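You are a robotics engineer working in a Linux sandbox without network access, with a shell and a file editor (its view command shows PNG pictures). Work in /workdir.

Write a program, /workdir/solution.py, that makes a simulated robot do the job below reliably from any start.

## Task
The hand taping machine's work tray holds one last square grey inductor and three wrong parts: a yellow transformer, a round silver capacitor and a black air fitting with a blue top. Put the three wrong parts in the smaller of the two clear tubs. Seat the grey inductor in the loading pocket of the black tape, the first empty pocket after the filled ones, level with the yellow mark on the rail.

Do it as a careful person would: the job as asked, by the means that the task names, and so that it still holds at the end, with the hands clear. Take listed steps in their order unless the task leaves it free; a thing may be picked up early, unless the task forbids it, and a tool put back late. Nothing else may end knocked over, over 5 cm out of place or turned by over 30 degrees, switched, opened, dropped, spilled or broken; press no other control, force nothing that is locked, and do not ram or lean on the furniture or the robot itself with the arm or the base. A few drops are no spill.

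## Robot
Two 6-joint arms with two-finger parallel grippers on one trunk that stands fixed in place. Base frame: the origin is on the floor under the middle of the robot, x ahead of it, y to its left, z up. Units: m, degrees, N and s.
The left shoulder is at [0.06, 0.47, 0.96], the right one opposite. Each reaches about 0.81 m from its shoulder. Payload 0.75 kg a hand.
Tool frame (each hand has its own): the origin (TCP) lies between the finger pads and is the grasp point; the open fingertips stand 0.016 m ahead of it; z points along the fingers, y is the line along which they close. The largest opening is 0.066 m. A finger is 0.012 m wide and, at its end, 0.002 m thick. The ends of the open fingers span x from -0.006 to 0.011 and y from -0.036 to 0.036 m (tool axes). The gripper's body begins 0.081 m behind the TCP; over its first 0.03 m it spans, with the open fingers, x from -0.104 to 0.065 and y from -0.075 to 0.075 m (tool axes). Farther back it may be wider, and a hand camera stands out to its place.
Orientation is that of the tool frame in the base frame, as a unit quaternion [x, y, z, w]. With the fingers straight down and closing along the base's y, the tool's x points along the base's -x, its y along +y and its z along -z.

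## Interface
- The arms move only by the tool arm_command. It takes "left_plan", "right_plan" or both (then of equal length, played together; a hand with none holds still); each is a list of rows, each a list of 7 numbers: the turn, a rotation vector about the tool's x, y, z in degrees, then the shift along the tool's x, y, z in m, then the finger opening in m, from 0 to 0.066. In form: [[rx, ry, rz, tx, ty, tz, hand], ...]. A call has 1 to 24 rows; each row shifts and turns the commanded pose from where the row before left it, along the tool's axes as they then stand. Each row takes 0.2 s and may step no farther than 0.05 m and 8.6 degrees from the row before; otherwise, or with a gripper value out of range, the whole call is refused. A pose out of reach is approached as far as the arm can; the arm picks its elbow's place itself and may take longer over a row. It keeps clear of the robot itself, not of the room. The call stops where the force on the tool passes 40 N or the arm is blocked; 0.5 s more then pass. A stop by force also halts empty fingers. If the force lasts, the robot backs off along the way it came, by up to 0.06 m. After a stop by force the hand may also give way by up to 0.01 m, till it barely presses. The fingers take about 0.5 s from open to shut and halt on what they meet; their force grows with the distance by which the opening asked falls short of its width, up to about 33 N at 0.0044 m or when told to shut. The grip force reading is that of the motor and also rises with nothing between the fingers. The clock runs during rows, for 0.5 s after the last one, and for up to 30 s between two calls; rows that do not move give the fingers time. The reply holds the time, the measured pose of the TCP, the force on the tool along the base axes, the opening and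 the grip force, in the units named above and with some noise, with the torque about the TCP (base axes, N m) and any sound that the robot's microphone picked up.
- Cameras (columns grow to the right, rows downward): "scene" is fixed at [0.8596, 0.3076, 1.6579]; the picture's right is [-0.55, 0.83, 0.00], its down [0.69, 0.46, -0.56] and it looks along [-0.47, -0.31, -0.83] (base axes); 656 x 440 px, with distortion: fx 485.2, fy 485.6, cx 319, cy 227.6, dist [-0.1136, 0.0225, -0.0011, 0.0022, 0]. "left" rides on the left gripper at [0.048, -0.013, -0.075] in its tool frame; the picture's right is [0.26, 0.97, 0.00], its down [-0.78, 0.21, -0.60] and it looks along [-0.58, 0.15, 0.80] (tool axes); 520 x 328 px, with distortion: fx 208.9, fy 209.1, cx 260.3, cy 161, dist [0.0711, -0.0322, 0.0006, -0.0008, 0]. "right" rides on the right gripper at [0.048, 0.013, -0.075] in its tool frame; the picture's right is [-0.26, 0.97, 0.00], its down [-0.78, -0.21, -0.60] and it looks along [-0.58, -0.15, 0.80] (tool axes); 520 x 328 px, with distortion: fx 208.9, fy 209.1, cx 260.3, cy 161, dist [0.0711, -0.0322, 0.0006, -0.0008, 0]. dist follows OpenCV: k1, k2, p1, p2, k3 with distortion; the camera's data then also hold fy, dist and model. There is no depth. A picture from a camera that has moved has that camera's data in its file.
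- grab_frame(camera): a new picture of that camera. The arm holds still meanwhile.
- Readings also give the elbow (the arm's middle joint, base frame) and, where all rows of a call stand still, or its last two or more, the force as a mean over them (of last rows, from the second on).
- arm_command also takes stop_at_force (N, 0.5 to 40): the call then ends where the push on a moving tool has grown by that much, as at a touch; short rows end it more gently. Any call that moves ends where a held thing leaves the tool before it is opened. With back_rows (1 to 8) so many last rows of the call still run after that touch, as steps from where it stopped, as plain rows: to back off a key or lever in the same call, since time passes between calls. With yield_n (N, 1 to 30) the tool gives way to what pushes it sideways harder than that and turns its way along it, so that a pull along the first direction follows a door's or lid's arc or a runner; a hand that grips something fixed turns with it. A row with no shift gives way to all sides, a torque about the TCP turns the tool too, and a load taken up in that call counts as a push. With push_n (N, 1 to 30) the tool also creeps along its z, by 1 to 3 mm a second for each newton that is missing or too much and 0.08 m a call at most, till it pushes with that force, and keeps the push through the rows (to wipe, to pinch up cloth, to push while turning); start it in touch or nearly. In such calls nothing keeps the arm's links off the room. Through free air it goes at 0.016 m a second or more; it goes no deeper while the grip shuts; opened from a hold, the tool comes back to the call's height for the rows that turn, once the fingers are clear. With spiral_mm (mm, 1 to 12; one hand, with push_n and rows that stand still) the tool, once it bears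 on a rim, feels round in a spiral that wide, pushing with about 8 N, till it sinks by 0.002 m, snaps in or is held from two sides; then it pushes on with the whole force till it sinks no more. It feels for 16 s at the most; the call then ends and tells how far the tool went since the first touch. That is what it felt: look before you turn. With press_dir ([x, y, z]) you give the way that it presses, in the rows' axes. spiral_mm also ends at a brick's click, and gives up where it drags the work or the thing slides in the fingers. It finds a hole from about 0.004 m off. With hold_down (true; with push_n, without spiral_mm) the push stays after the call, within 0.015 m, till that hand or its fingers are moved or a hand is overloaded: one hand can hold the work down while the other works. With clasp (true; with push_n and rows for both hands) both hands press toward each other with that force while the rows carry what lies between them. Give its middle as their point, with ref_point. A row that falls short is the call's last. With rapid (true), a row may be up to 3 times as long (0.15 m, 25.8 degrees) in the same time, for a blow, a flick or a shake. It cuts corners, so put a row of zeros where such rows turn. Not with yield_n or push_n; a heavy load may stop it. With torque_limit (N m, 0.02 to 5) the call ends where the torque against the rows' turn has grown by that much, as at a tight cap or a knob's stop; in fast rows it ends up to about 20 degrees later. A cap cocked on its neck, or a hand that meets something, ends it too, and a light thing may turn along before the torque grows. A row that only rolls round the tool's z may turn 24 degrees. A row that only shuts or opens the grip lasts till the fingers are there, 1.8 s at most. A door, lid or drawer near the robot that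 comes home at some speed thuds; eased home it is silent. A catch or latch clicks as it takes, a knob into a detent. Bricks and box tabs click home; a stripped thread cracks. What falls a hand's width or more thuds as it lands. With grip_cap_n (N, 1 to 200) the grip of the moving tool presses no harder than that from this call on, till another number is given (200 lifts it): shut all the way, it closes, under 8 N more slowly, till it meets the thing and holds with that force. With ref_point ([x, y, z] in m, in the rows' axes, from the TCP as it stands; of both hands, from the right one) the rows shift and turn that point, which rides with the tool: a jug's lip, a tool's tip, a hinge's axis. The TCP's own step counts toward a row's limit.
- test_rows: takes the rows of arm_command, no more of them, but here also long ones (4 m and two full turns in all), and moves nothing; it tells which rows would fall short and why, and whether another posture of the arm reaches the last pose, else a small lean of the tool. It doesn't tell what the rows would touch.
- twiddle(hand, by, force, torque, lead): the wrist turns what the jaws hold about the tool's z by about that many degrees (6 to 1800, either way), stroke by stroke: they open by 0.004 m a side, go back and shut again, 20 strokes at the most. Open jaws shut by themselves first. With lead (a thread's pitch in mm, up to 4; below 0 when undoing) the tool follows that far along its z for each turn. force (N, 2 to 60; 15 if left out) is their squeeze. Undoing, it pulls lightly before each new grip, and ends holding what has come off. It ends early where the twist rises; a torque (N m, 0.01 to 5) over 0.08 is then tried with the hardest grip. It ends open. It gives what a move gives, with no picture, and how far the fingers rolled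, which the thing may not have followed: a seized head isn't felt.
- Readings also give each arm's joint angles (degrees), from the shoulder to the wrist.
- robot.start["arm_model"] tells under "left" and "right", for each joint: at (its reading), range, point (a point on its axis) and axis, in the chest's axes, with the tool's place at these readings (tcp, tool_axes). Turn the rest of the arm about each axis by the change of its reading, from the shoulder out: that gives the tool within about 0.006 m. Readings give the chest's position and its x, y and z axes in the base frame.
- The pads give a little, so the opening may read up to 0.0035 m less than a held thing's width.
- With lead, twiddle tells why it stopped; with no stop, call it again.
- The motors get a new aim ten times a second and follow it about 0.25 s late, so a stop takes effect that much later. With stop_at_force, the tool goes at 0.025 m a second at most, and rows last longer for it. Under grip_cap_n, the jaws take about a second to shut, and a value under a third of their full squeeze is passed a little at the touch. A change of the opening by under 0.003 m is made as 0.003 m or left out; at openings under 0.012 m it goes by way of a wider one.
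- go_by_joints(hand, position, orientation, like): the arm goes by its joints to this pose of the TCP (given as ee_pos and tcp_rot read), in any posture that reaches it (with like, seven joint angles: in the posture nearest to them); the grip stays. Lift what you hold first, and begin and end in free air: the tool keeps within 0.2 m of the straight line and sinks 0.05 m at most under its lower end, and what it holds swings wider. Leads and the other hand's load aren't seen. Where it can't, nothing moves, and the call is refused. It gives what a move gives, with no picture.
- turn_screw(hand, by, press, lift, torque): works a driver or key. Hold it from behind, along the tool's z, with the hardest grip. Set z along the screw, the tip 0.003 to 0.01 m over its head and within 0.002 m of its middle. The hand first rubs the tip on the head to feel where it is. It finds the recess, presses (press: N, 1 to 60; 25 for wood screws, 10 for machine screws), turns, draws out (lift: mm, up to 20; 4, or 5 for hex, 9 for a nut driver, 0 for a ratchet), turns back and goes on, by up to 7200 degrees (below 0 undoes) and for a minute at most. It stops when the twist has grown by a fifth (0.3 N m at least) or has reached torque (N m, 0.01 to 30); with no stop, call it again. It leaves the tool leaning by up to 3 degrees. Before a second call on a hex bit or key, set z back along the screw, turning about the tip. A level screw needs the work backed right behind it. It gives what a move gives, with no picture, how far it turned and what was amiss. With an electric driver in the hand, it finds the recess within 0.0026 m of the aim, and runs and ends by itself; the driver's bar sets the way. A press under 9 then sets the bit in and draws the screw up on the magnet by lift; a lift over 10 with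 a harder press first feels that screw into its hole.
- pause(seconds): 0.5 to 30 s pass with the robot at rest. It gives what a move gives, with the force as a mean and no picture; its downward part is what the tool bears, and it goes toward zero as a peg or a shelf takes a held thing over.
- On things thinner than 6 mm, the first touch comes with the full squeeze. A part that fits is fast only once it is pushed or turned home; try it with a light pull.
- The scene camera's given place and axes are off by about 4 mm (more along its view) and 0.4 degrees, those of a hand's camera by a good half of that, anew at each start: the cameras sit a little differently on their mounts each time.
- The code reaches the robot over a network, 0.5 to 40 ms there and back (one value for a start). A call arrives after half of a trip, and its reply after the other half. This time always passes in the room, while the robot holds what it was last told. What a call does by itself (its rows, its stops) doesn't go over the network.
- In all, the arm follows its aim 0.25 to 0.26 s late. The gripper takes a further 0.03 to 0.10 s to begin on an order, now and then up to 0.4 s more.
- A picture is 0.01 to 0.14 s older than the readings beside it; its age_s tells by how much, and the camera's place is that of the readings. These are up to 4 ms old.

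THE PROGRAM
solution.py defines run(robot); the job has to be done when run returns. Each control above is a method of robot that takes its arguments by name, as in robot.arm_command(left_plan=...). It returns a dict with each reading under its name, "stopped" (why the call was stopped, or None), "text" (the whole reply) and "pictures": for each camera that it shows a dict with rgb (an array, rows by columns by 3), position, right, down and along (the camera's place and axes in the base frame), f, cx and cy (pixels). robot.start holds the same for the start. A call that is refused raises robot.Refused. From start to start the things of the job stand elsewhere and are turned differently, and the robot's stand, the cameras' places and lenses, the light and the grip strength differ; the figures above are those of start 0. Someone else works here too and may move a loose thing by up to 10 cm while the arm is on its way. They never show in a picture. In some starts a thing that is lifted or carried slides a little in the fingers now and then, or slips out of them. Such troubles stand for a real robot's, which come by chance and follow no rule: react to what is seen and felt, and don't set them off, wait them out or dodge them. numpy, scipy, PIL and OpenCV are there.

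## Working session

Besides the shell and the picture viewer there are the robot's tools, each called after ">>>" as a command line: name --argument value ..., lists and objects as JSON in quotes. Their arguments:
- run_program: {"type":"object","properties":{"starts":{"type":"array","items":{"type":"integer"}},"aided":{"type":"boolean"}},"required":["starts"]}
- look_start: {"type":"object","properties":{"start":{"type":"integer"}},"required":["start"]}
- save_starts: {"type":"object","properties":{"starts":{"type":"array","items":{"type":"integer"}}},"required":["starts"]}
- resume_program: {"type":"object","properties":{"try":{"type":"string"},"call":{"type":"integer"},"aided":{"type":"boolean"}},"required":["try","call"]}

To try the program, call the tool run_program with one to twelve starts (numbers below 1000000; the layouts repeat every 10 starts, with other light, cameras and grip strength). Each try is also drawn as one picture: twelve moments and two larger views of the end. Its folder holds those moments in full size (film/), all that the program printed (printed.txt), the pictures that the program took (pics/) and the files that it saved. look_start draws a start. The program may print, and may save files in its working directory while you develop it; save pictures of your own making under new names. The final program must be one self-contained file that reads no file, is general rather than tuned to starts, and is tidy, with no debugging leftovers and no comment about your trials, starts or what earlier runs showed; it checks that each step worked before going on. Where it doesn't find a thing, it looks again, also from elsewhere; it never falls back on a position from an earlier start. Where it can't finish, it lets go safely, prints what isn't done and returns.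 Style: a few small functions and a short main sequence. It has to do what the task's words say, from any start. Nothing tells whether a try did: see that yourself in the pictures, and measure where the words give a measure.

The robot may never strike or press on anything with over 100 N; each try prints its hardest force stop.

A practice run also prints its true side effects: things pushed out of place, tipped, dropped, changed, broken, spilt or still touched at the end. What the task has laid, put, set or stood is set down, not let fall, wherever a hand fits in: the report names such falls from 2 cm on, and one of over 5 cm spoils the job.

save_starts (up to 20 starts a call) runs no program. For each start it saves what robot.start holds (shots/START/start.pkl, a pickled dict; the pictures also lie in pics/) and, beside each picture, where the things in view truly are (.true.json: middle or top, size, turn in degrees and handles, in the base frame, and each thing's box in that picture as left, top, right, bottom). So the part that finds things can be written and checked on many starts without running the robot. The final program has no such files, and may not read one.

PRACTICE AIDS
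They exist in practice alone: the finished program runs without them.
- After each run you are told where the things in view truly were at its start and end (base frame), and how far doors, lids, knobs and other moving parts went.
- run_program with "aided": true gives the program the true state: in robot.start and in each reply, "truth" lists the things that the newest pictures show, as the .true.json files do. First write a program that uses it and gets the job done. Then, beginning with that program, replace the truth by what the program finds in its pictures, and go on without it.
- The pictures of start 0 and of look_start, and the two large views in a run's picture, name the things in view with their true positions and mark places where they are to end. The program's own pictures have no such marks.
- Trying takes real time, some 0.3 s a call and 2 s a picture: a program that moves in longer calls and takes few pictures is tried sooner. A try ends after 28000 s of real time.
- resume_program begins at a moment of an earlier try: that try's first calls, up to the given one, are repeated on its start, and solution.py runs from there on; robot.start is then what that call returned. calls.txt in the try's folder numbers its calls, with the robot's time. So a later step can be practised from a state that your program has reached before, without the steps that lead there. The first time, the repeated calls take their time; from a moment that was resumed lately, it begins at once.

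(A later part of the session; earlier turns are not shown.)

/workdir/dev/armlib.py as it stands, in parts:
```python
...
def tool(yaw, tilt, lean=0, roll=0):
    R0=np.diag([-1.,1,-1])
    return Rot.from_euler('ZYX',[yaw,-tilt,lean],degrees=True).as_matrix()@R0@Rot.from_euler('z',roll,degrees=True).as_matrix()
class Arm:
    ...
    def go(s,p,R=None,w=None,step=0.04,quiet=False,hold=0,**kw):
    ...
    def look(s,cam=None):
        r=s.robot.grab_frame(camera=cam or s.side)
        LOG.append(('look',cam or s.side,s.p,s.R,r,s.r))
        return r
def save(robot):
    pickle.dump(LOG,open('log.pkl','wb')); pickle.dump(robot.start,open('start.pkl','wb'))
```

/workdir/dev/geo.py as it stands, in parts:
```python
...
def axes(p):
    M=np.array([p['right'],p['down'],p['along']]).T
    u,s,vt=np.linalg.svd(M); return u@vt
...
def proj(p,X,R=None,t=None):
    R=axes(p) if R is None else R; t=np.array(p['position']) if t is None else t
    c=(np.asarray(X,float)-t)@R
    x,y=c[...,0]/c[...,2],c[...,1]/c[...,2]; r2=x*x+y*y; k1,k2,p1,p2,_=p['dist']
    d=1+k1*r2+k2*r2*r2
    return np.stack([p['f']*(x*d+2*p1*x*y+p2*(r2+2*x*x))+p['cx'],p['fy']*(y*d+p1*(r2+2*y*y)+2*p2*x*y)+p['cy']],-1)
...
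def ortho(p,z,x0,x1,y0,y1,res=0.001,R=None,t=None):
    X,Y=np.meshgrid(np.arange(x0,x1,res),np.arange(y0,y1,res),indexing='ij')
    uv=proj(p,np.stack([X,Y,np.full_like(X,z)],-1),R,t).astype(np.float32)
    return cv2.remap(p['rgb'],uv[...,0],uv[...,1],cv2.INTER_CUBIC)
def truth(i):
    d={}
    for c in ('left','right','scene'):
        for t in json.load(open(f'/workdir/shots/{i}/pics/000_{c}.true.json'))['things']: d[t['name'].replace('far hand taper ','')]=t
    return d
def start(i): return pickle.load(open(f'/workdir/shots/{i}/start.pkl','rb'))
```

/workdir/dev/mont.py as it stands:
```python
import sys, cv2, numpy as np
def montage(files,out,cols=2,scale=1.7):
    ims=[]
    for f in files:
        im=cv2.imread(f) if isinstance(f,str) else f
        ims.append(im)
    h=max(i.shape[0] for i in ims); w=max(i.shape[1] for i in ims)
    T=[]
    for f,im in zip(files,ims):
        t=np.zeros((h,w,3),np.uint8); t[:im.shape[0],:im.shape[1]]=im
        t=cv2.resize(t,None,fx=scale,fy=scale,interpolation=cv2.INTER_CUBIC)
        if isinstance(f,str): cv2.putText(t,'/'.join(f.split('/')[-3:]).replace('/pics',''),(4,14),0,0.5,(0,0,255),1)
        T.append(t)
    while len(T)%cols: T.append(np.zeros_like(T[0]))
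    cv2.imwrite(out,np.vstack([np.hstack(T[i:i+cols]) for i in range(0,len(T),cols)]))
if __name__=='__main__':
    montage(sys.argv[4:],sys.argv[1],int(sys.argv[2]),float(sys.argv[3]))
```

View /tmp/a.png

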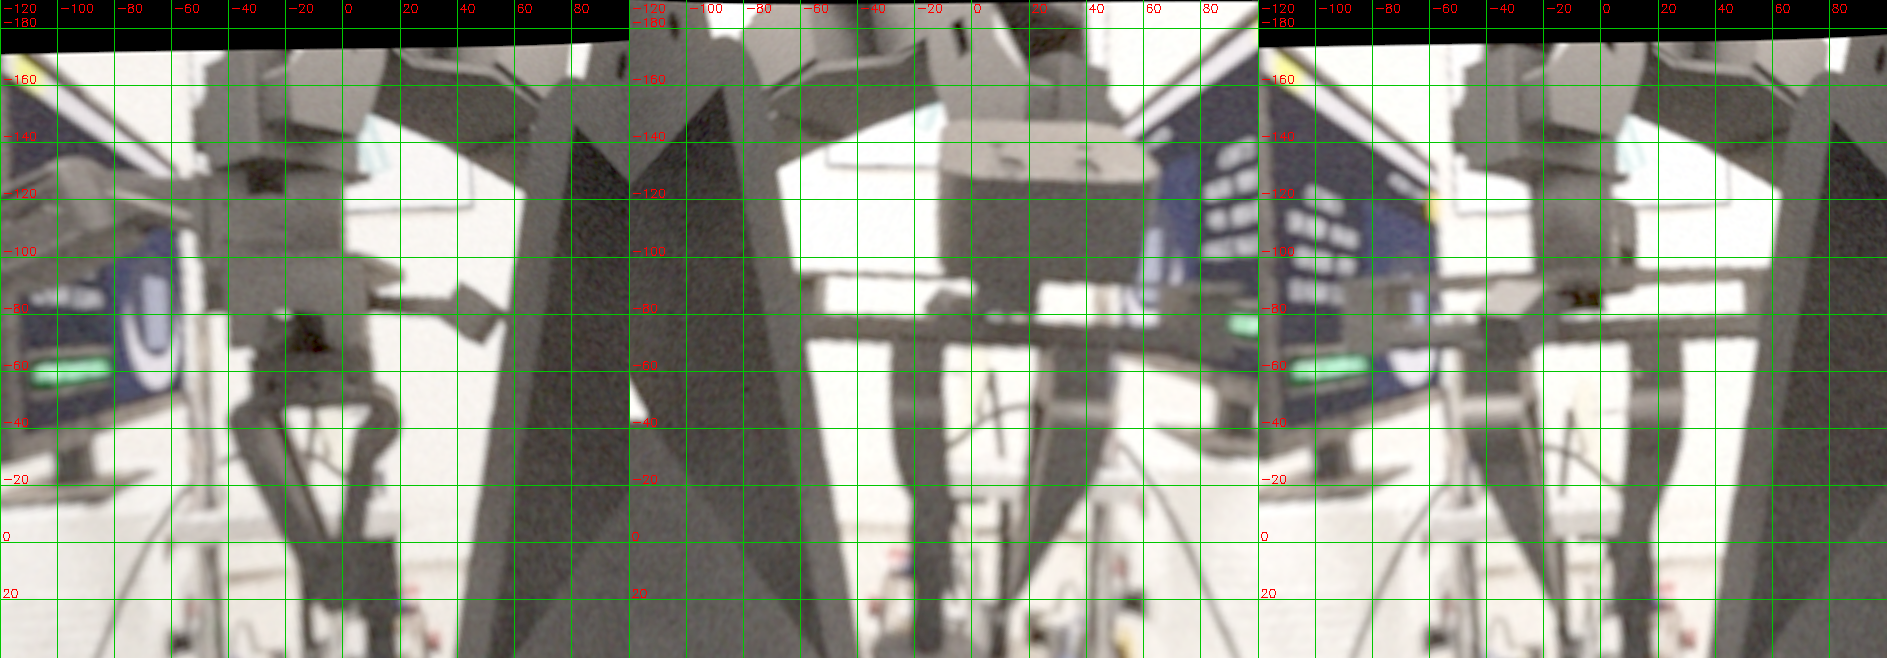

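```bash
cd /workdir; cat > solution.py <<'EOF'
import sys; sys.path.insert(0,'/workdir/dev')
from armlib import *
def run(robot):
    L,Rr=Arm(robot,'left'),Arm(robot,'right')
    P=[np.array(t['top']) for t in robot.start['truth'] if 'pocket' in t['name']][0]
    rng=np.random.default_rng(int(robot.start['pictures']['scene']['f']*10))
    def reach(side,p,R):
        w=p-0.2*R[:,2]-np.array([0.06,0.47 if side=='left' else -0.47,0.96])
        return np.linalg.norm(w)<0.585 and w[2]<0.33
    try:
        Rr.go([0.33,-0.30,1.05],tool(0,0),quiet=True)
        for arm,lo,hi,yaws in ((L,(-0.04,-0.16),(0.14,0.12),(-60,20)),(Rr,(-0.04,-0.28),(0.14,-0.02),(-20,70))):
            arm.go([P[0]-0.03,P[1]+(0.0 if arm is L else -0.2),1.02],tool(0,0),quiet=True); arm.look()
            n=0
            while n<15:
                p=np.array([P[0]+rng.uniform(lo[0],hi[0]),P[1]+rng.uniform(lo[1],hi[1]),rng.uniform(0.90,1.02)])
                R=tool(rng.uniform(*yaws),rng.uniform(-12,25),rng.uniform(-10,10))
                if not reach(arm.side,p,R): continue
                if p[0]-P[0]>0.08 and p[2]<0.95: continue
                arm.go(p,R,quiet=True); arm.look(); n+=1
            if arm is L:
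                L.go([P[0],P[1],0.90],tool(0,0),quiet=True); L.look()
                L.go([P[0],P[1],0.845],tool(0,0),quiet=True); L.look()
                L.go([P[0],P[1],0.95],tool(0,0),quiet=True)
                L.go([0.30,0.25,1.05],tool(0,0),quiet=True)
    finally:
        save(robot)
EOF
```

```text
(no output)
```

>>> run_program --starts '[0,1,8,9,3]' --aided true

```text
start 0: the program ran to its end; ended at 58 s after 71 calls; force stops 0; side effects: none; picture: runs/004_start0/film.png
truly, at the start (base frame, m): transformer middle [0.495, -0.035, 0.803], turned 8.0 degrees; far hand taper reject tub middle [0.616, -0.064, 0.826], turned -106.0 degrees; capacitor middle [0.462, -0.103, 0.804], turned -44.0 degrees; air fitting middle [0.59, 0.289, 0.807], turned -19.0 degrees; inductor middle [0.542, 0.101, 0.807], turned -84.0 degrees; far hand taper loading pocket top [0.39, 0.16, 0.802], turned -90.0 degrees; inductor feed tub middle [0.514, 0.16, 0.818], turned -86.0 degrees; far hand taper feed button middle [0.308, -0.01, 0.778], slid to -0.0 (shut 0.0, open 0.004)
truly, at the end (base frame, m): transformer middle [0.495, -0.035, 0.803], turned 8.0 degrees; far hand taper reject tub middle [0.616, -0.064, 0.826], turned -106.0 degrees; capacitor middle [0.462, -0.103, 0.804], turned -44.0 degrees; air fitting middle [0.59, 0.289, 0.807], turned -19.0 degrees; inductor middle [0.542, 0.101, 0.807], turned -84.0 degrees; far hand taper loading pocket top [0.39, 0.16, 0.802], turned -90.0 degrees; far hand taper feed button middle [0.308, -0.01, 0.778], slid to -0.0 (shut 0.0, open 0.004); inductor feed tub middle [0.514, 0.16, 0.818], turned -86.0 degrees
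truly, parts that move: far hand taper feed button slides from 0 (shut) to 4 (open) mm: -0 at the start, -0 to -0 on the way, -0 at the end; far hand taper supply spindle turns from 0 (shut) to 360 (open) degrees: -0.1 at the start, -0.1 to -0.1 on the way, -0.1 at the end; far hand taper sealing head slides from 0 (shut) to 11 (open) mm: -0 at the start, -0 to -0 on the way, -0 at the end

start 1: the program ran to its end; ended at 57 s after 71 calls; force stops 0; side effects: none; picture: runs/004_start1/film.png
truly, at the start (base frame, m): transformer middle [0.501, 0.029, 0.803], turned 107.0 degrees; far hand taper reject tub middle [0.62, -0.007, 0.826], turned -177.0 degrees; capacitor middle [0.473, -0.1, 0.804], turned 108.0 degrees; air fitting middle [0.582, 0.326, 0.807], turned -136.0 degrees; inductor middle [0.579, 0.122, 0.807], turned -84.0 degrees; far hand taper loading pocket top [0.39, 0.16, 0.802], turned -90.0 degrees; far hand taper feed button middle [0.308, -0.01, 0.778], slid to -0.0 (shut 0.0, open 0.004); inductor feed tub middle [0.55, 0.18, 0.818], turned -86.0 degrees
truly, at the end (base frame, m): transformer middle [0.501, 0.029, 0.803], turned 107.0 degrees; far hand taper reject tub middle [0.62, -0.007, 0.826], turned -177.0 degrees; capacitor middle [0.473, -0.1, 0.804], turned 108.0 degrees; air fitting middle [0.582, 0.326, 0.807], turned -136.0 degrees; inductor middle [0.579, 0.122, 0.807], turned -84.0 degrees; far hand taper loading pocket top [0.39, 0.16, 0.802], turned -90.0 degrees; far hand taper feed button middle [0.308, -0.01, 0.778], slid to -0.0 (shut 0.0, open 0.004); inductor feed tub middle [0.55, 0.18, 0.818], turned -86.0 degrees
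truly, parts that move: far hand taper feed button slides from 0 (shut) to 4 (open) mm: -0 at the start, -0 to -0 on the way, -0 at the end; far hand taper supply spindle turns from 0 (shut) to 360 (open) degrees: -0.1 at the start, -0.1 to -0.1 on the way, -0.1 at the end; far hand taper heat dial turns from 0 (shut) to 210 (open) degrees: 140 at the start, 140 to 140 on the way, 140 at the end

start 8: the program ran to its end; ended at 53 s after 71 calls; force stops 0; side effects: none; picture: runs/004_start8/film.png
truly, at the start (base frame, m): transformer middle [0.537, -0.078, 0.803], turned 70.0 degrees; far hand taper reject tub middle [0.671, -0.14, 0.826], turned 84.0 degrees; capacitor middle [0.58, -0.183, 0.804], turned -56.0 degrees; air fitting middle [0.618, 0.224, 0.807], turned 21.0 degrees; inductor middle [0.629, 0.034, 0.807], turned -84.0 degrees; far hand taper loading pocket top [0.44, 0.06, 0.802], turned -90.0 degrees; far hand taper feed button middle [0.358, -0.11, 0.778], slid to -0.0 (shut 0.0, open 0.004); inductor feed tub middle [0.6, 0.093, 0.818], turned -86.0 degrees
truly, at the end (base frame, m): transformer middle [0.537, -0.078, 0.803], turned 70.0 degrees; far hand taper reject tub middle [0.671, -0.14, 0.826], turned 84.0 degrees; capacitor middle [0.58, -0.183, 0.804], turned -56.0 degrees; air fitting middle [0.618, 0.224, 0.807], turned 21.0 degrees; inductor middle [0.629, 0.034, 0.807], turned -84.0 degrees; far hand taper loading pocket top [0.44, 0.06, 0.802], turned -90.0 degrees; far hand taper feed button middle [0.358, -0.11, 0.778], slid to -0.0 (shut 0.0, open 0.004); inductor feed tub middle [0.6, 0.093, 0.818], turned -86.0 degrees; far hand taper sealing head middle [0.44, 0.56, 0.834], slid to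 -0.0 (shut 0.0, open 0.011)
truly, parts that move: far hand taper feed button slides from 0 (shut) to 4 (open) mm: -0 at the start, -0 to -0 on the way, -0 at the end; far hand taper sealing head slides from 0 (shut) to 11 (open) mm: -0 at the start, -0 to -0 on the way, -0 at the end; far hand taper power switch turns from -25 (shut) to 25 (open) degrees: 25 at the start, 25 to 25 on the way, 25 at the end; far hand taper heat dial turns from 0 (shut) to 210 (open) degrees: 140 at the start, 140 to 140 on the way, 140 at the end

start 9: the program ran to its end; ended at 58 s after 71 calls; force stops 0; side effects: none; picture: runs/004_start9/film.png
truly, at the start (base frame, m): transformer middle [0.471, -0.109, 0.803], turned -61.0 degrees; far hand taper reject tub middle [0.646, -0.104, 0.826], turned 84.0 degrees; capacitor middle [0.465, 0.013, 0.804], turned -42.0 degrees; air fitting middle [0.458, 0.291, 0.807], turned 100.0 degrees; inductor middle [0.579, 0.094, 0.807], turned -84.0 degrees; far hand taper loading pocket top [0.39, 0.11, 0.802], turned -90.0 degrees; far hand taper feed button middle [0.308, -0.06, 0.778], slid to -0.0 (shut 0.0, open 0.004); inductor feed tub middle [0.55, 0.152, 0.818], turned -86.0 degrees
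truly, at the end (base frame, m): transformer middle [0.471, -0.109, 0.803], turned -61.0 degrees; far hand taper reject tub middle [0.646, -0.104, 0.826], turned 84.0 degrees; capacitor middle [0.465, 0.013, 0.804], turned -42.0 degrees; air fitting middle [0.458, 0.291, 0.807], turned 100.0 degrees; inductor middle [0.579, 0.094, 0.807], turned -84.0 degrees; far hand taper loading pocket top [0.39, 0.11, 0.802], turned -90.0 degrees; far hand taper feed button middle [0.308, -0.06, 0.778], slid to -0.0 (shut 0.0, open 0.004); inductor feed tub middle [0.55, 0.152, 0.818], turned -86.0 degrees; far hand taper sealing head middle [0.39, 0.61, 0.834], slid to -0.0 (shut 0.0, open 0.011)
truly, parts that move: far hand taper feed button slides from 0 (shut) to 4 (open) mm: -0 at the start, -0 to -0 on the way, -0 at the end; far hand taper supply spindle turns from 0 (shut) to 360 (open) degrees: -0.1 at the start, -0.1 to -0.1 on the way, -0.1 at the end; far hand taper sealing head slides from 0 (shut) to 11 (open) mm: -0 at the start, -0 to -0 on the way, -0 at the end

start 3: the program ran to its end; ended at 58 s after 71 calls; force stops 0; side effects: none; picture: runs/004_start3/film.png
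truly, at the start (base frame, m): transformer middle [0.48, -0.081, 0.803], turned 47.0 degrees; far hand taper reject tub middle [0.635, -0.024, 0.826], turned -93.0 degrees; capacitor middle [0.522, -0.061, 0.804], turned -128.0 degrees; air fitting middle [0.47, 0.342, 0.807], turned 99.0 degrees; inductor middle [0.579, 0.143, 0.807], turned -84.0 degrees; far hand taper loading pocket top [0.39, 0.16, 0.802], turned -90.0 degrees; narrow carrier tape reel middle [0.459, -0.58, 0.828], turned 90.0 degrees; far hand taper supply spindle middle [0.467, -0.58, 0.83], turned to -0.1 degrees (shut 0.0, open 360.0); far hand taper feed button middle [0.308, -0.01, 0.778], slid to -0.0 (shut 0.0, open 0.004); inductor feed tub middle [0.55, 0.201, 0.818], turned -86.0 degrees
truly, at the end (base frame, m): transformer middle [0.48, -0.081, 0.803], turned 47.0 degrees; far hand taper reject tub middle [0.635, -0.024, 0.826], turned -93.0 degrees; capacitor middle [0.522, -0.061, 0.804], turned -128.0 degrees; air fitting middle [0.47, 0.342, 0.807], turned 99.0 degrees; inductor middle [0.579, 0.143, 0.807], turned -84.0 degrees; far hand taper loading pocket top [0.39, 0.16, 0.802], turned -90.0 degrees; far hand taper feed button middle [0.308, -0.01, 0.778], slid to -0.0 (shut 0.0, open 0.004); inductor feed tub middle [0.55, 0.201, 0.818], turned -86.0 degrees
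truly, parts that move: far hand taper supply spindle turns from 0 (shut) to 360 (open) degrees: -0.1 at the start, -0.1 to -0.1 on the way, -0.1 at the end; far hand taper feed button slides from 0 (shut) to 4 (open) mm: -0 at the start, -0 to -0 on the way, -0 at the end; far hand taper sealing head slides from 0 (shut) to 11 (open) mm: -0 at the start, -0 to -0 on the way, -0 at the end
```

```bash
cd /workdir/dev; cat > kin.py <<'EOF'
import numpy as np
from scipy.spatial.transform import Rotation as Rot
J=[0,1,3,4,5,6]
class Kin:
    def __init__(s,start,side):
        m=start['arm_model'][side]; c=np.array([0,0,0.96])
        s.at=np.radians(m['at'])[J]; s.pt=np.array(m['point'])[J]+c; s.ax=np.array(m['axis'])[J]; s.ax/=np.linalg.norm(s.ax,axis=1)[:,None]
        s.tcp=np.array(m['tcp'])+c; u,_,vt=np.linalg.svd(np.array(m['tool_axes']).T); s.R=u@vt; s.range=np.radians(m['range'])[J]
    def fk(s,q):
        R=np.eye(3); t=np.zeros(3); A=[];P=[]
        for a,p,d in zip(s.ax,s.pt,q-s.at):
            A.append(R@a); P.append(R@p+t)
            Q=Rot.from_rotvec(a*d).as_matrix(); t=t+R@(p-Q@p); R=R@Q
        p=R@s.tcp+t; A=np.array(A);P=np.array(P)
        return p,R@s.R,np.vstack([np.cross(A,p-P).T,A.T])
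    def ik(s,p,R,q):
        q=q.copy()
        for i in range(30):
            p1,R1,Jc=s.fk(q); e=np.r_[p-p1,Rot.from_matrix(R@R1.T).as_rotvec()]
            if np.abs(e).max()<1e-7: break
            q+=np.linalg.solve(Jc.T@Jc+1e-7*np.eye(6),Jc.T@e)
        return q
EOF
python3 - <<'EOF'
from geo import *; from kin import *
np.set_printoptions(linewidth=200,suppress=True)
for run in ['004_start0','004_start8']:
    st=pickle.load(open(f'../runs/{run}/start.pkl','rb')); L=pickle.load(open(f'../runs/{run}/log.pkl','rb'))
    for side in ('left','right')[:1 if run[-1]=='0' else 2]:
        k=Kin(st,side); prev=np.radians(st[side+'_joint angles'])[J]
        print(run,side)
        for l in L:
            if l[0]=='move' and l[1]==side:
                r=l[4]; q=np.radians(r[side+'_joint angles'])[J]
                p,R,_=k.fk(q)
                qc=k.ik(l[2],l[3],q); qm=k.ik(np.array(r[side+'_ee_pos']),Rot.from_quat(r[side+'_tcp_rot']).as_matrix(),q)
                print(np.degrees(q).round(0),'d',np.degrees(q-prev).round(0),'meas-cmd',np.degrees(qm-qc).round(2),'fk',((p-r[side+'_ee_pos'])*1000).round(1)); prev=q
EOF
```

```text
004_start0 left
[46. 13. 80.  0. 87. 46.] d [-4.  3. -0.  0. -3. -5.] meas-cmd [ 0.4  -0.98  0.75 -0.08  0.15  0.17] fk [0.  0.  0.5]
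[34. 22. 87. -2. 74. 11.] d [-12.   8.   7.  -2. -13. -35.] meas-cmd [ 0.1  -0.71 -0.56  0.31  0.38  0.33] fk [ 0.1  0.2 -0.2]
[ 46.   9. 104. -12.  47.  45.] d [ 12. -13.  18. -10. -27.  34.] meas-cmd [-0.19  1.61 -0.75  0.14  0.63 -0.06] fk [0.1 0.2 0.3]
[53. 40. 43. -8. 88. 14.] d [  7.  31. -62.   4.  41. -31.] meas-cmd [-0.16 -0.57  0.58 -0.14 -0.31  0.36] fk [ 0.1 -0.2 -0.5]
[33. 38. 55. -1. 82.  2.] d [-21.  -3.  12.   8.  -6. -12.] meas-cmd [ 0.19  1.4  -0.81  0.16  0.21  0.01] fk [ 0.   0.  -0.1]
[ 40.  35.  63. -13.  75.  51.] d [  7.  -3.   7. -12.  -7.  49.] meas-cmd [-0.23  1.97 -0.3   0.34  0.22 -0.5 ] fk [ 0.2  0.3 -0. ]
[ 41.  10. 104.  -9.  67.  44.] d [  1. -25.  42.   4.  -8.  -7.] meas-cmd [-0.21  0.99 -0.1  -0.02  0.11  0.4 ] fk [0.2 0.1 0.2]
[37. 10. 88. 12. 81. 47.] d [ -4.  -0. -16.  21.  14.   3.] meas-cmd [-0.04  0.06  1.   -0.27 -0.33 -0.49] fk [-0.2 -0.3 -0.1]
[55. 44. 48. -1. 89. 14.] d [ 18.  34. -40. -13.   8. -33.] meas-cmd [-0.06 -0.52  0.26 -0.01  0.05  0.55] fk [-0.3  0.   0.2]
[30. 13. 86.  6. 85. 41.] d [-25. -31.  38.   7.  -5.  26.] meas-cmd [ 0.26  1.21 -0.06  0.07 -0.48 -0.24] fk [ 0.1  0.1 -0.3]
[ 43.  -6. 110. -18.  64.  33.] d [ 13. -19.  24. -24. -21.  -8.] meas-cmd [-0.33  1.   -0.27  0.51  0.3   0.19] fk [ 0.1 -0.2  0.2]
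[43. 13. 87. -9. 82.  6.] d [  0.  20. -23.   8.  19. -27.] meas-cmd [-0.14 -0.87  0.69 -0.02 -0.36  0.35] fk [0.2 0.3 0.3]
[29. 15. 95. -2. 69. 29.] d [-14.   2.   8.   7. -13.  22.] meas-cmd [ 0.07 -0.94 -0.06  0.36 -0.07 -0.48] fk [-0.4  0.1  0.1]
[ 40.  -5. 114.  -6.  48.  18.] d [ 12. -20.  19.  -3. -21. -10.] meas-cmd [-0.36  1.11 -0.4   0.39  0.25  0.2 ] fk [-0.1 -0.  -0.3]
[40. 19. 80.  7. 72. 22.] d [ -1.  24. -34.  13.  23.   4.] meas-cmd [-0.09 -1.07  0.91 -0.16 -0.36 -0.47] fk [ 0.1  0.1 -0.1]
[ 40.  17. 101. -20.  52.  56.] d [ -0.  -2.  20. -26. -19.  34.] meas-cmd [ 0.24  1.61 -1.08  0.85  0.75 -0.33] fk [ 0.1 -0.1 -0.1]
[43. 22. 89. -0. 68. 43.] d [  4.   6. -12.  19.  15. -13.] meas-cmd [-0.09 -0.97  0.65 -0.5  -0.34  0.33] fk [0.1 0.1 0.3]
[43. 27. 92. -0. 60. 43.] d [ 0.  5.  3.  0. -8.  0.] meas-cmd [ 0.12 -0.9  -0.73 -0.34  0.65  0.28] fk [-0.   0.2 -0.1]
[43. 22. 83. -0. 76. 43.] d [ 0. -5. -9.  0. 16.  0.] meas-cmd [ 0.04  1.88  0.03 -0.14 -0.05  0.3 ] fk [-0.5 -0.2 -0.4]
[43. -5. 99. -0. 87. 43.] d [ -0. -28.  16.   0.  10.  -1.] meas-cmd [ 0.3   1.15 -0.5  -0.01 -0.33  0.42] fk [-0.3  0.   0.1]
004_start8 left
[ 50.  44.  29.   0. 107.  50.] d [-10.  31. -37.   0.   5. -10.] meas-cmd [ 0.24 -0.7   0.59 -0.01 -0.05  0.12] fk [0.4 0.4 0.5]
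[53. 39. 56. -8. 85. 40.] d [  3.  -4.  27.  -8. -22.  -9.] meas-cmd [-0.22  2.33 -1.02  0.4   0.72  0.11] fk [ 0.5  0.4 -0.2]
[ 52.  41.  54. -14.  70.  19.] d [ -0.   2.  -2.  -6. -15. -22.] meas-cmd [ 0.17 -0.07 -0.34  0.29  1.    0.56] fk [ 0.3 -0.3  0.2]
[40.  7. 97. -2. 52. 24.] d [-12. -34.  43.  11. -19.   5.] meas-cmd [ 0.26  1.72 -0.87  0.1   0.54 -0.25] fk [0.4 0.2 0.6]
[ 54.  40.  49. -11.  71.   8.] d [ 14.  33. -48.  -9.  19. -16.] meas-cmd [-0.34 -0.77  0.94  0.59 -0.32 -0.11] fk [ 0.3 -0.1  0.5]
[ 37.  38.  56.   7.  70. -12.] d [-18.  -2.   7.  18.  -1. -19.] meas-cmd [ 0.03  2.01 -0.38 -0.1  -0.1   0.28] fk [ 0.2 -0.1  0. ]
[ 43.  25.  82.  -3.  60. -13.] d [  7. -13.  26. -10. -10.  -2.] meas-cmd [-0.42  1.87 -1.17  0.9   0.97 -0.51] fk [-0.3 -0.6  0.1]
[45. 18. 83.  0. 65. 16.] d [ 2. -7.  1.  4.  4. 29.] meas-cmd [-0.02  1.5  -0.26 -0.24  0.32 -0.12] fk [ 0.5 -0.   0.2]
[50. 34. 50.  2. 73.  9.] d [  5.  16. -33.   2.   8.  -7.] meas-cmd [-0.31 -0.19 -0.55  0.02  0.95  0.05] fk [-0.3  0.  -0.1]
[50. 35. 67. -7. 72. 18.] d [  1.   0.  17. -10.  -0.  10.] meas-cmd [ 0.03  0.27 -0.72  0.47  0.22 -0.39] fk [ 0.1 -0.3 -0. ]
[43. 46. 46. -7. 90.  7.] d [ -7.  11. -21.   0.  17. -11.] meas-cmd [ 0.3  -1.12  1.2   0.35 -0.6   0.35] fk [0.5 0.1 0.2]
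[41. 31. 61.  0. 87. 36.] d [ -2. -15.  15.   7.  -3.  28.] meas-cmd [ 0.16  1.76 -0.47  0.31  0.34 -0.35] fk [ 0.1 -0.4  0.3]
[38. 26. 64.  6. 98. 43.] d [-3. -5.  3.  6. 11.  7.] meas-cmd [ 0.08  1.96 -0.92  0.1   0.04 -0.57] fk [-0.1 -0.   0.2]
[46. 27. 70. -3. 76. 62.] d [  8.   1.   6.  -9. -23.  19.] meas-cmd [-0.43 -0.83 -0.19  0.88  0.56 -0.86] fk [-0.  -0.1 -0.4]
[47. 36. 65. -1. 65. 11.] d [  1.   9.  -4.   3. -11. -51.] meas-cmd [-0.1  -0.59  0.52  0.12  0.25  0.18] fk [-0.3 -0.3 -0.4]
[42. 20. 98.  5. 40.  9.] d [ -5. -17.  33.   6. -25.  -2.] meas-cmd [ 0.03  1.62 -0.74  0.38  0.77 -0.28] fk [ 0.2 -0.5 -0.1]
[47. 46. 48.  0. 86. 46.] d [  5.  27. -50.  -5.  46.  38.] meas-cmd [-0.16 -0.56  0.4  -0.09 -0.24 -0.61] fk [-0.2  0.1 -0.4]
[47. 49. 52.  0. 78. 47.] d [ 0.  3.  4.  0. -7.  1.] meas-cmd [-0.13 -0.21 -1.39  0.15  1.11 -0.16] fk [ 0.1  0.5 -0.4]
[47. 49. 38.  0. 96. 47.] d [  0.   0. -15.   0.  17.   0.] meas-cmd [-0.02  1.92  0.28  0.16 -0.18  0.11] fk [-0.4 -0.2 -0.3]
[42. -5. 99.  0. 87. 42.] d [ -5. -54.  61.   0.  -9.  -5.] meas-cmd [-0.17  0.99 -0.35  0.23 -0.38 -0.07] fk [-0.1  0.2 -0. ]
004_start8 right
[ 33.  -7. 100.   0.  87.  32.] d [-27. -15.  26.   0. -10. -27.] meas-cmd [ 0.49  1.02 -0.26  0.17  0.36  0.25] fk [-0.  -0.   0.1]
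[43. 24. 64.  0. 92. 43.] d [ 10.  30. -36.   0.   4.  10.] meas-cmd [-0.51 -1.54  1.97  0.5  -0.74 -0.49] fk [ 0.1  0.  -0.2]
[38. 24. 66. -9. 82. 24.] d [ -5.   0.   2. -10. -10. -19.] meas-cmd [-0.19  0.44 -0.36  0.9   0.34  0.08] fk [-0.4 -0.1 -0.3]
[ 46.  28.  71. -10.  70.  12.] d [  9.   4.   5.  -0. -12. -11.] meas-cmd [-0.34 -0.88  0.23  0.52  0.08  0.04] fk [0.1 0.3 0.5]
[47. 44. 45.  2. 85. 20.] d [  1.  16. -26.  11.  15.   8.] meas-cmd [-0.09 -0.37  0.56 -0.   -0.37 -0.29] fk [ 0.3 -0.4 -0.2]
[ 45.  17.  98. -25.  61.  72.] d [ -2. -27.  53. -26. -24.  52.] meas-cmd [ 0.21  1.56 -0.55  0.8   0.22 -0.58] fk [-0.1 -0.1 -0.4]
[29. 23. 79.  3. 59. 17.] d [-16.   6. -20.  28.  -2. -54.] meas-cmd [ 0.21 -0.88  1.36  0.08 -0.84  0.38] fk [-0.  -0.4 -0.6]
[33. 26. 77. -1. 78.  6.] d [  4.   3.  -2.  -4.  19. -11.] meas-cmd [-0.09 -0.55  0.18  0.68 -0.5   0.39] fk [-0.2  0.3 -0.2]
[ 37.   7. 101.   5.  54. -25.] d [  5. -19.  24.   6. -24. -32.] meas-cmd [-0.28  1.49 -0.33  0.11  0.42  0.15] fk [ 0.4 -0.1 -0. ]
[37. 25. 64.  6. 89. 55.] d [  0.  17. -37.   1.  35.  80.] meas-cmd [-0.11 -0.59  0.43  0.46 -0.28 -0.52] fk [-0.2 -0.1 -0.5]
[ 56.  39.  62. -20.  63.  43.] d [ 19.  15.  -2. -26. -26. -12.] meas-cmd [ 0.09 -0.45  0.41  0.26  0.43  0.57] fk [0.2 0.  0.7]
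[49. 36. 58.  1. 84. 23.] d [ -7.  -4.  -3.  21.  21. -19.] meas-cmd [ 0.29  1.76  1.07 -0.26 -0.97  0.3 ] fk [-0.3  0.4  0.4]
[ 34.  40.  43.  -6. 104. -32.] d [-16.   4. -15.  -7.  19. -55.] meas-cmd [-0.   -0.09 -0.18  0.65  0.12  0.34] fk [-0.  -0.1 -0.4]
[35. 29. 73. -7. 57. -4.] d [  2. -11.  30.  -1. -46.  28.] meas-cmd [-0.23  2.08 -0.55  0.72  0.69 -0.47] fk [ 0.1 -0.  -0.4]
[47. 34. 52.  0. 77. 26.] d [ 11.   5. -21.   7.  20.  30.] meas-cmd [-0.18 -0.24  0.11  0.08 -0.2  -0.38] fk [ 0.  -0.2  0.4]
[ 32.   8.  94.  10.  59. -12.] d [-15. -27.  42.  10. -18. -39.] meas-cmd [ 0.37  1.59 -0.59  0.12  0.53  0.7 ] fk [ 0.   0.1 -0.3]
[40. 33. 71.  2. 77. 59.] d [  9.  26. -24.  -8.  18.  71.] meas-cmd [-0.14 -0.38 -0.13  0.1   0.04 -0.47] fk [-0.3  0.4  0.4]
```

```bash
cd /workdir/dev; python3 - <<'EOF'
from geo import *
ims=[]
for run,ks in (('004_start0',(0,16,17)),('004_start9',(0,17,18))):
    L=pickle.load(open(f'../runs/{run}/log.pkl','rb'))
    looks=[l for l in L if l[0]=='look']
    for k in ks: ims.append(looks[k][4]['pictures'][looks[k][1]]['rgb'][...,::-1].copy())
from mont import montage
montage(ims,'/tmp/a.png',2,1.8)
EOF
```

```text
(no output)
```

View /tmp/a.png

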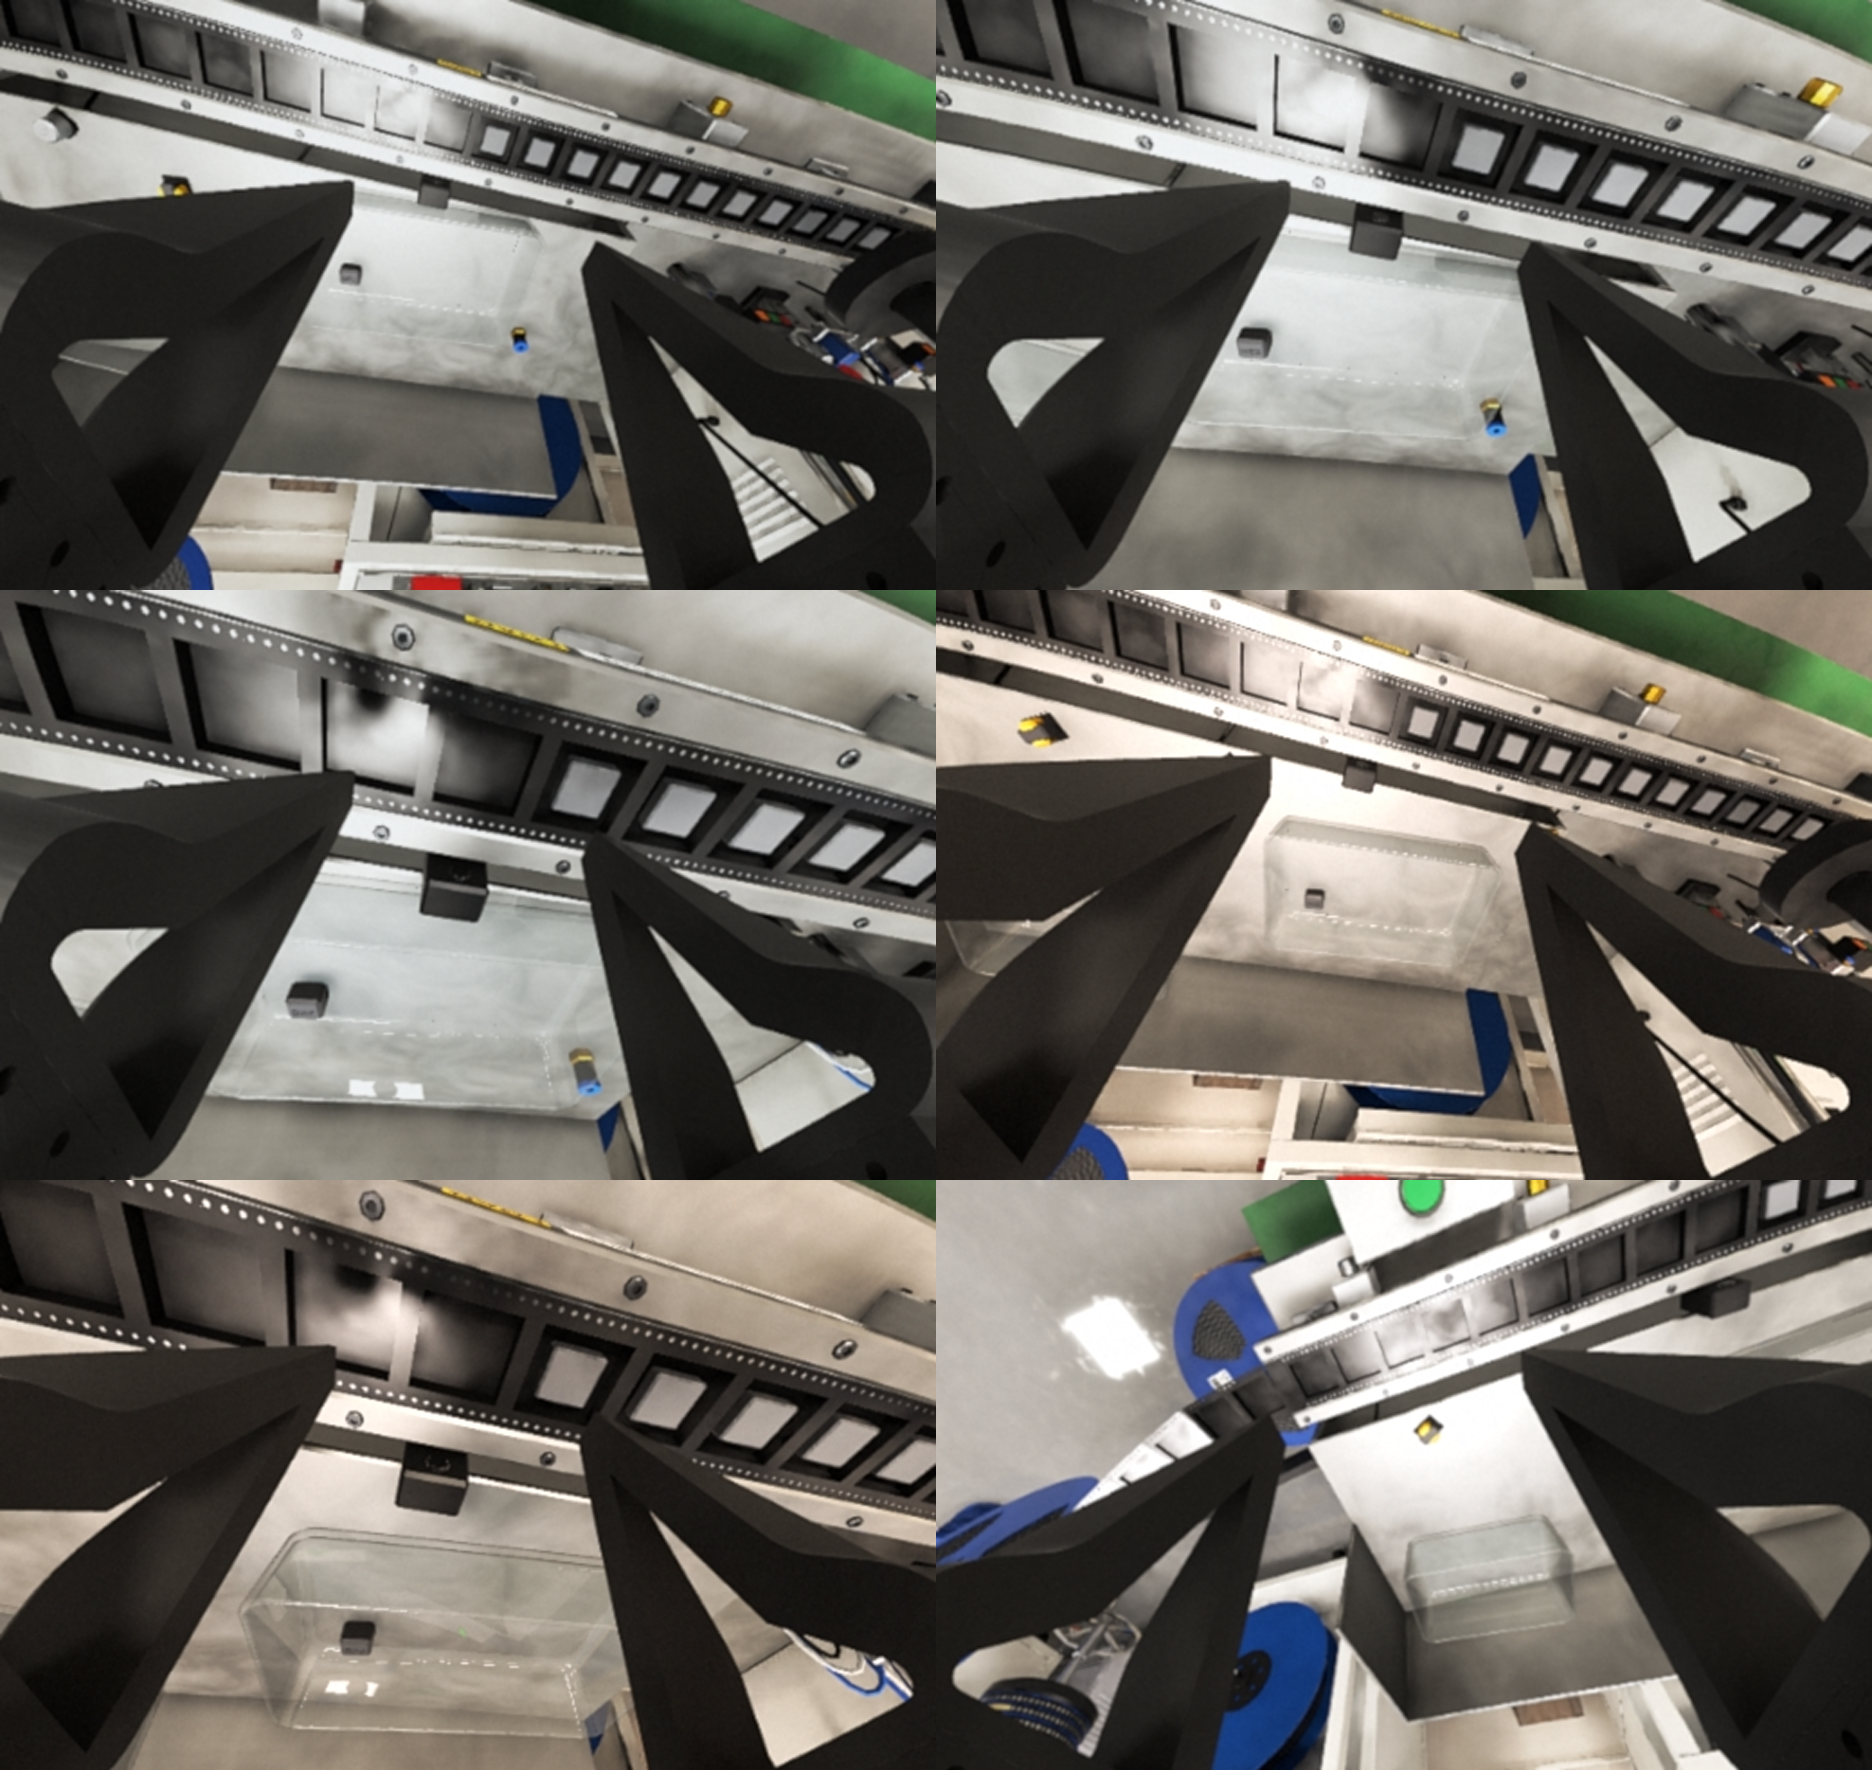

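```bash
cd /workdir/dev; cat > ba0.py <<'EOF'
from geo import *
from scipy.optimize import least_squares
np.set_printoptions(linewidth=200,suppress=True,precision=4)
def seq(n,i0,pts): return [((n,i0+i),p) for i,p in enumerate(pts)]
D=[]
D.append((0,0,(0,0),seq('F',1,[(494,142),(539,153),(583,163),(623,173),(662,184),(701,194),(737,204),(774,215)])+seq('f',-3,[(62,73),(186,104),(299,133),(399,159),(488,182),(569,202),(645,219),(716,236),(783,250)])+seq('n',-1,[(297,33),(413,69),(514,100),(606,126),(690,149),(767,171),(838,191),(904,210)])+[('inductor',(350,276)),('air fitting',(521,347)),('capacitor',(47,128)),('WTL',(557,498)),('WBL',(538,394)),('TNL',(637,237))]))
D.append((0,16,(936,0),seq('F',1,[(1480,150),(1553,168),(1621,186),(1684,201),(1747,217),(1806,231)])+seq('f',-2,[(941,99),(1145,143),(1319,183),(1463,216),(1591,243),(1706,268),(1807,289)])+seq('n',0,[(1336,22),(1519,79),(1674,123),(1806,162)])+[('inductor',(1253,347)),('air fitting',(1496,429)),('WBL',(1508,474)),('TNL',(1675,289))]))
D.append((0,17,(0,590),seq('F',1,[(587,787),(686,809),(769,831),(843,849)])+seq('f',0,[(381,832),(562,866)])+seq('f',3,[(862,922)])+seq('n',0,[(403,636),(648,705),(849,758)])+[('inductor',(307,1004)),('air fitting',(590,1088)),('WBL',(596,1119))]))
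D.append((9,0,(936,590),seq('F',1,[(1422,720),(1468,733),(1513,747),(1555,761),(1596,772),(1634,784),(1673,795)])+seq('f',-3,[(968,645),(1098,678),(1218,711),(1324,741),(1416,766),(1499,788),(1576,808)])+seq('n',-1,[(1215,604),(1337,645),(1443,679),(1537,709),(1622,737),(1698,760)])+[('inductor',(1315,901)),('WTL',(1484,1094)),('WBL',(1466,988))]))
D.append((9,17,(0,1180),seq('F',1,[(575,1373),(675,1402),(759,1425),(837,1449)])+seq('f',0,[(354,1418),(547,1459)])+seq('f',3,[(853,1521)])+seq('n',0,[(372,1205),(635,1287),(844,1348)])+[('inductor',(358,1642))]))
D.append((9,18,(936,1180),seq('F',1,[(1780,1200)])+seq('f',-4,[(1307,1419),(1386,1392),(1470,1362),(1563,1328)])+seq('f',1,[(1787,1247)])+seq('n',-4,[(1268,1350),(1354,1316),(1448,1278),(1555,1234),(1674,1185)])+[('feed button',(1420,1196)),('TNR',(1308,1445)),('RBN',(1352,1522)),('RTN',(1337,1627)),('CT',(1408,1720)),('CB',(1404,1611))]))
pics=[]
for s,k,off,pts in D:
    L=pickle.load(open(f'../runs/004_start{s}/log.pkl','rb')); l=[l for l in L if l[0]=='look'][k]
    pics.append((l[4]['pictures'][l[1]],truth(s),np.array(l[5][l[1]+'_ee_pos'])))
names=dict(pitch=.037,zF=.816,sp=.072,s0=-.03,sx=.03,sz=.812,x0=.06,x1=.32,y0=-.325,y1=.2,wz=.93,rx=.15)
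def res(v):
    m=dict(zip(names,v[36:])); out=[]
    for i,((s,k,off,pts),(pic,T,tcp)) in enumerate(zip(D,pics)):
        P=np.array(T['loading pocket']['top'])*[1,1,0]; Q=Rot.from_rotvec(v[6*i:6*i+3]).as_matrix()
        R=Q@axes(pic); t=tcp+Q@(pic['position']-tcp)+v[6*i+3:6*i+6]
        for n,uv in pts:
            if isinstance(n,tuple):
                X=P+{'F':[0,m['pitch']*n[1],m['zF']],'f':[m['sx'],m['s0']+m['sp']*n[1],m['sz']],'n':[-m['sx'],m['s0']+m['sp']*n[1],m['sz']]}[n[0]]
            elif n=='feed button': X=np.array(T[n]['handles'][0])
            elif n in T: X=np.r_[T[n]['centre'][:2],T[n]['foot_top_z'][1]]
            else: X=P+{'WTL':[m['x1'],m['y1'],m['wz']],'WBL':[m['x1'],m['y1'],.796],'TNL':[m['x0'],m['y1'],.796],'TNR':[m['x0'],m['y0'],.796],'RBN':[m['rx'],m['y0'],.796],'RTN':[m['rx'],m['y0'],m['wz']],'CT':[m['x1'],m['y0'],m['wz']],'CB':[m['x1'],m['y0'],.796]}[n]
            out+=list(proj(pic,X,R,t)-((np.array(uv)-off+.5)/1.8-.5))
    return np.array(out)
r=least_squares(res,np.r_[np.zeros(36),list(names.values())],loss='soft_l1',x_scale=.01)
print(dict(zip(names,r.x[36:].round(4).tolist()))); print(np.sqrt(np.mean(r.fun**2)),np.abs(r.fun).max())
for i in range(6): print(np.degrees(r.x[6*i:6*i+3]).round(2),(r.x[6*i+3:6*i+6]*1000).round(1))
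ims=[]
for i,z in ((1,r.x[37]),(2,r.x[37])):
    pic,T,tcp=pics[i]; v=r.x; P=np.array(T['loading pocket']['top']); Q=Rot.from_rotvec(v[6*i:6*i+3]).as_matrix(); R=Q@axes(pic); t=tcp+Q@(pic['position']-tcp)+v[6*i+3:6*i+6]
    o=ortho(pic,z,P[0]-0.05,P[0]+0.07,P[1]-0.14,P[1]+0.16,0.0002,R,t)[...,::-1].copy()[:600,:1500]
    for x in np.arange(-0.04,0.07,0.01):
        cv2.line(o,(0,int((x+0.05)*5000)),(1500,int((x+0.05)*5000)),(0,200,0),1); cv2.putText(o,'%d'%round(x*1000),(2,int((x+0.05)*5000)-2),0,0.4,(0,0,255))
    for y in np.arange(-0.12,0.16,0.02):
        cv2.line(o,(int((y+0.14)*5000),0),(int((y+0.14)*5000),600),(0,200,0),1); cv2.putText(o,'%d'%round(y*1000),(int((y+0.14)*5000)+2,12),0,0.4,(0,0,255))
    ims.append(o)
cv2.imwrite('/tmp/a.png',np.vstack(ims))
EOF
python3 ba0.py
```

```text
{'pitch': 0.0354, 'zF': 0.8142, 'sp': 0.0691, 's0': -0.0307, 'sx': 0.0297, 'sz': 0.8181, 'x0': 0.0587, 'x1': 0.3155, 'y0': -0.3267, 'y1': 0.1962, 'wz': 0.9209, 'rx': 0.1585}
0.8167357414741504 4.149631298277493
[ 2.78 -1.8   0.53] [ 5.1 -3.1  3.4]
[ 2.82 -1.53 -0.51] [ 3.1 -4.3  3.2]
[ 2.34 -1.37 -0.84] [ 2.1 -4.4  4.9]
[ 2.37 -1.8   1.43] [ 8.9  2.8 -0.7]
[ 2.64 -1.86  0.17] [6.6 0.4 0.4]
[ 1.59  3.31 -5.19] [ 2.7 -1.8  3.7]
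```

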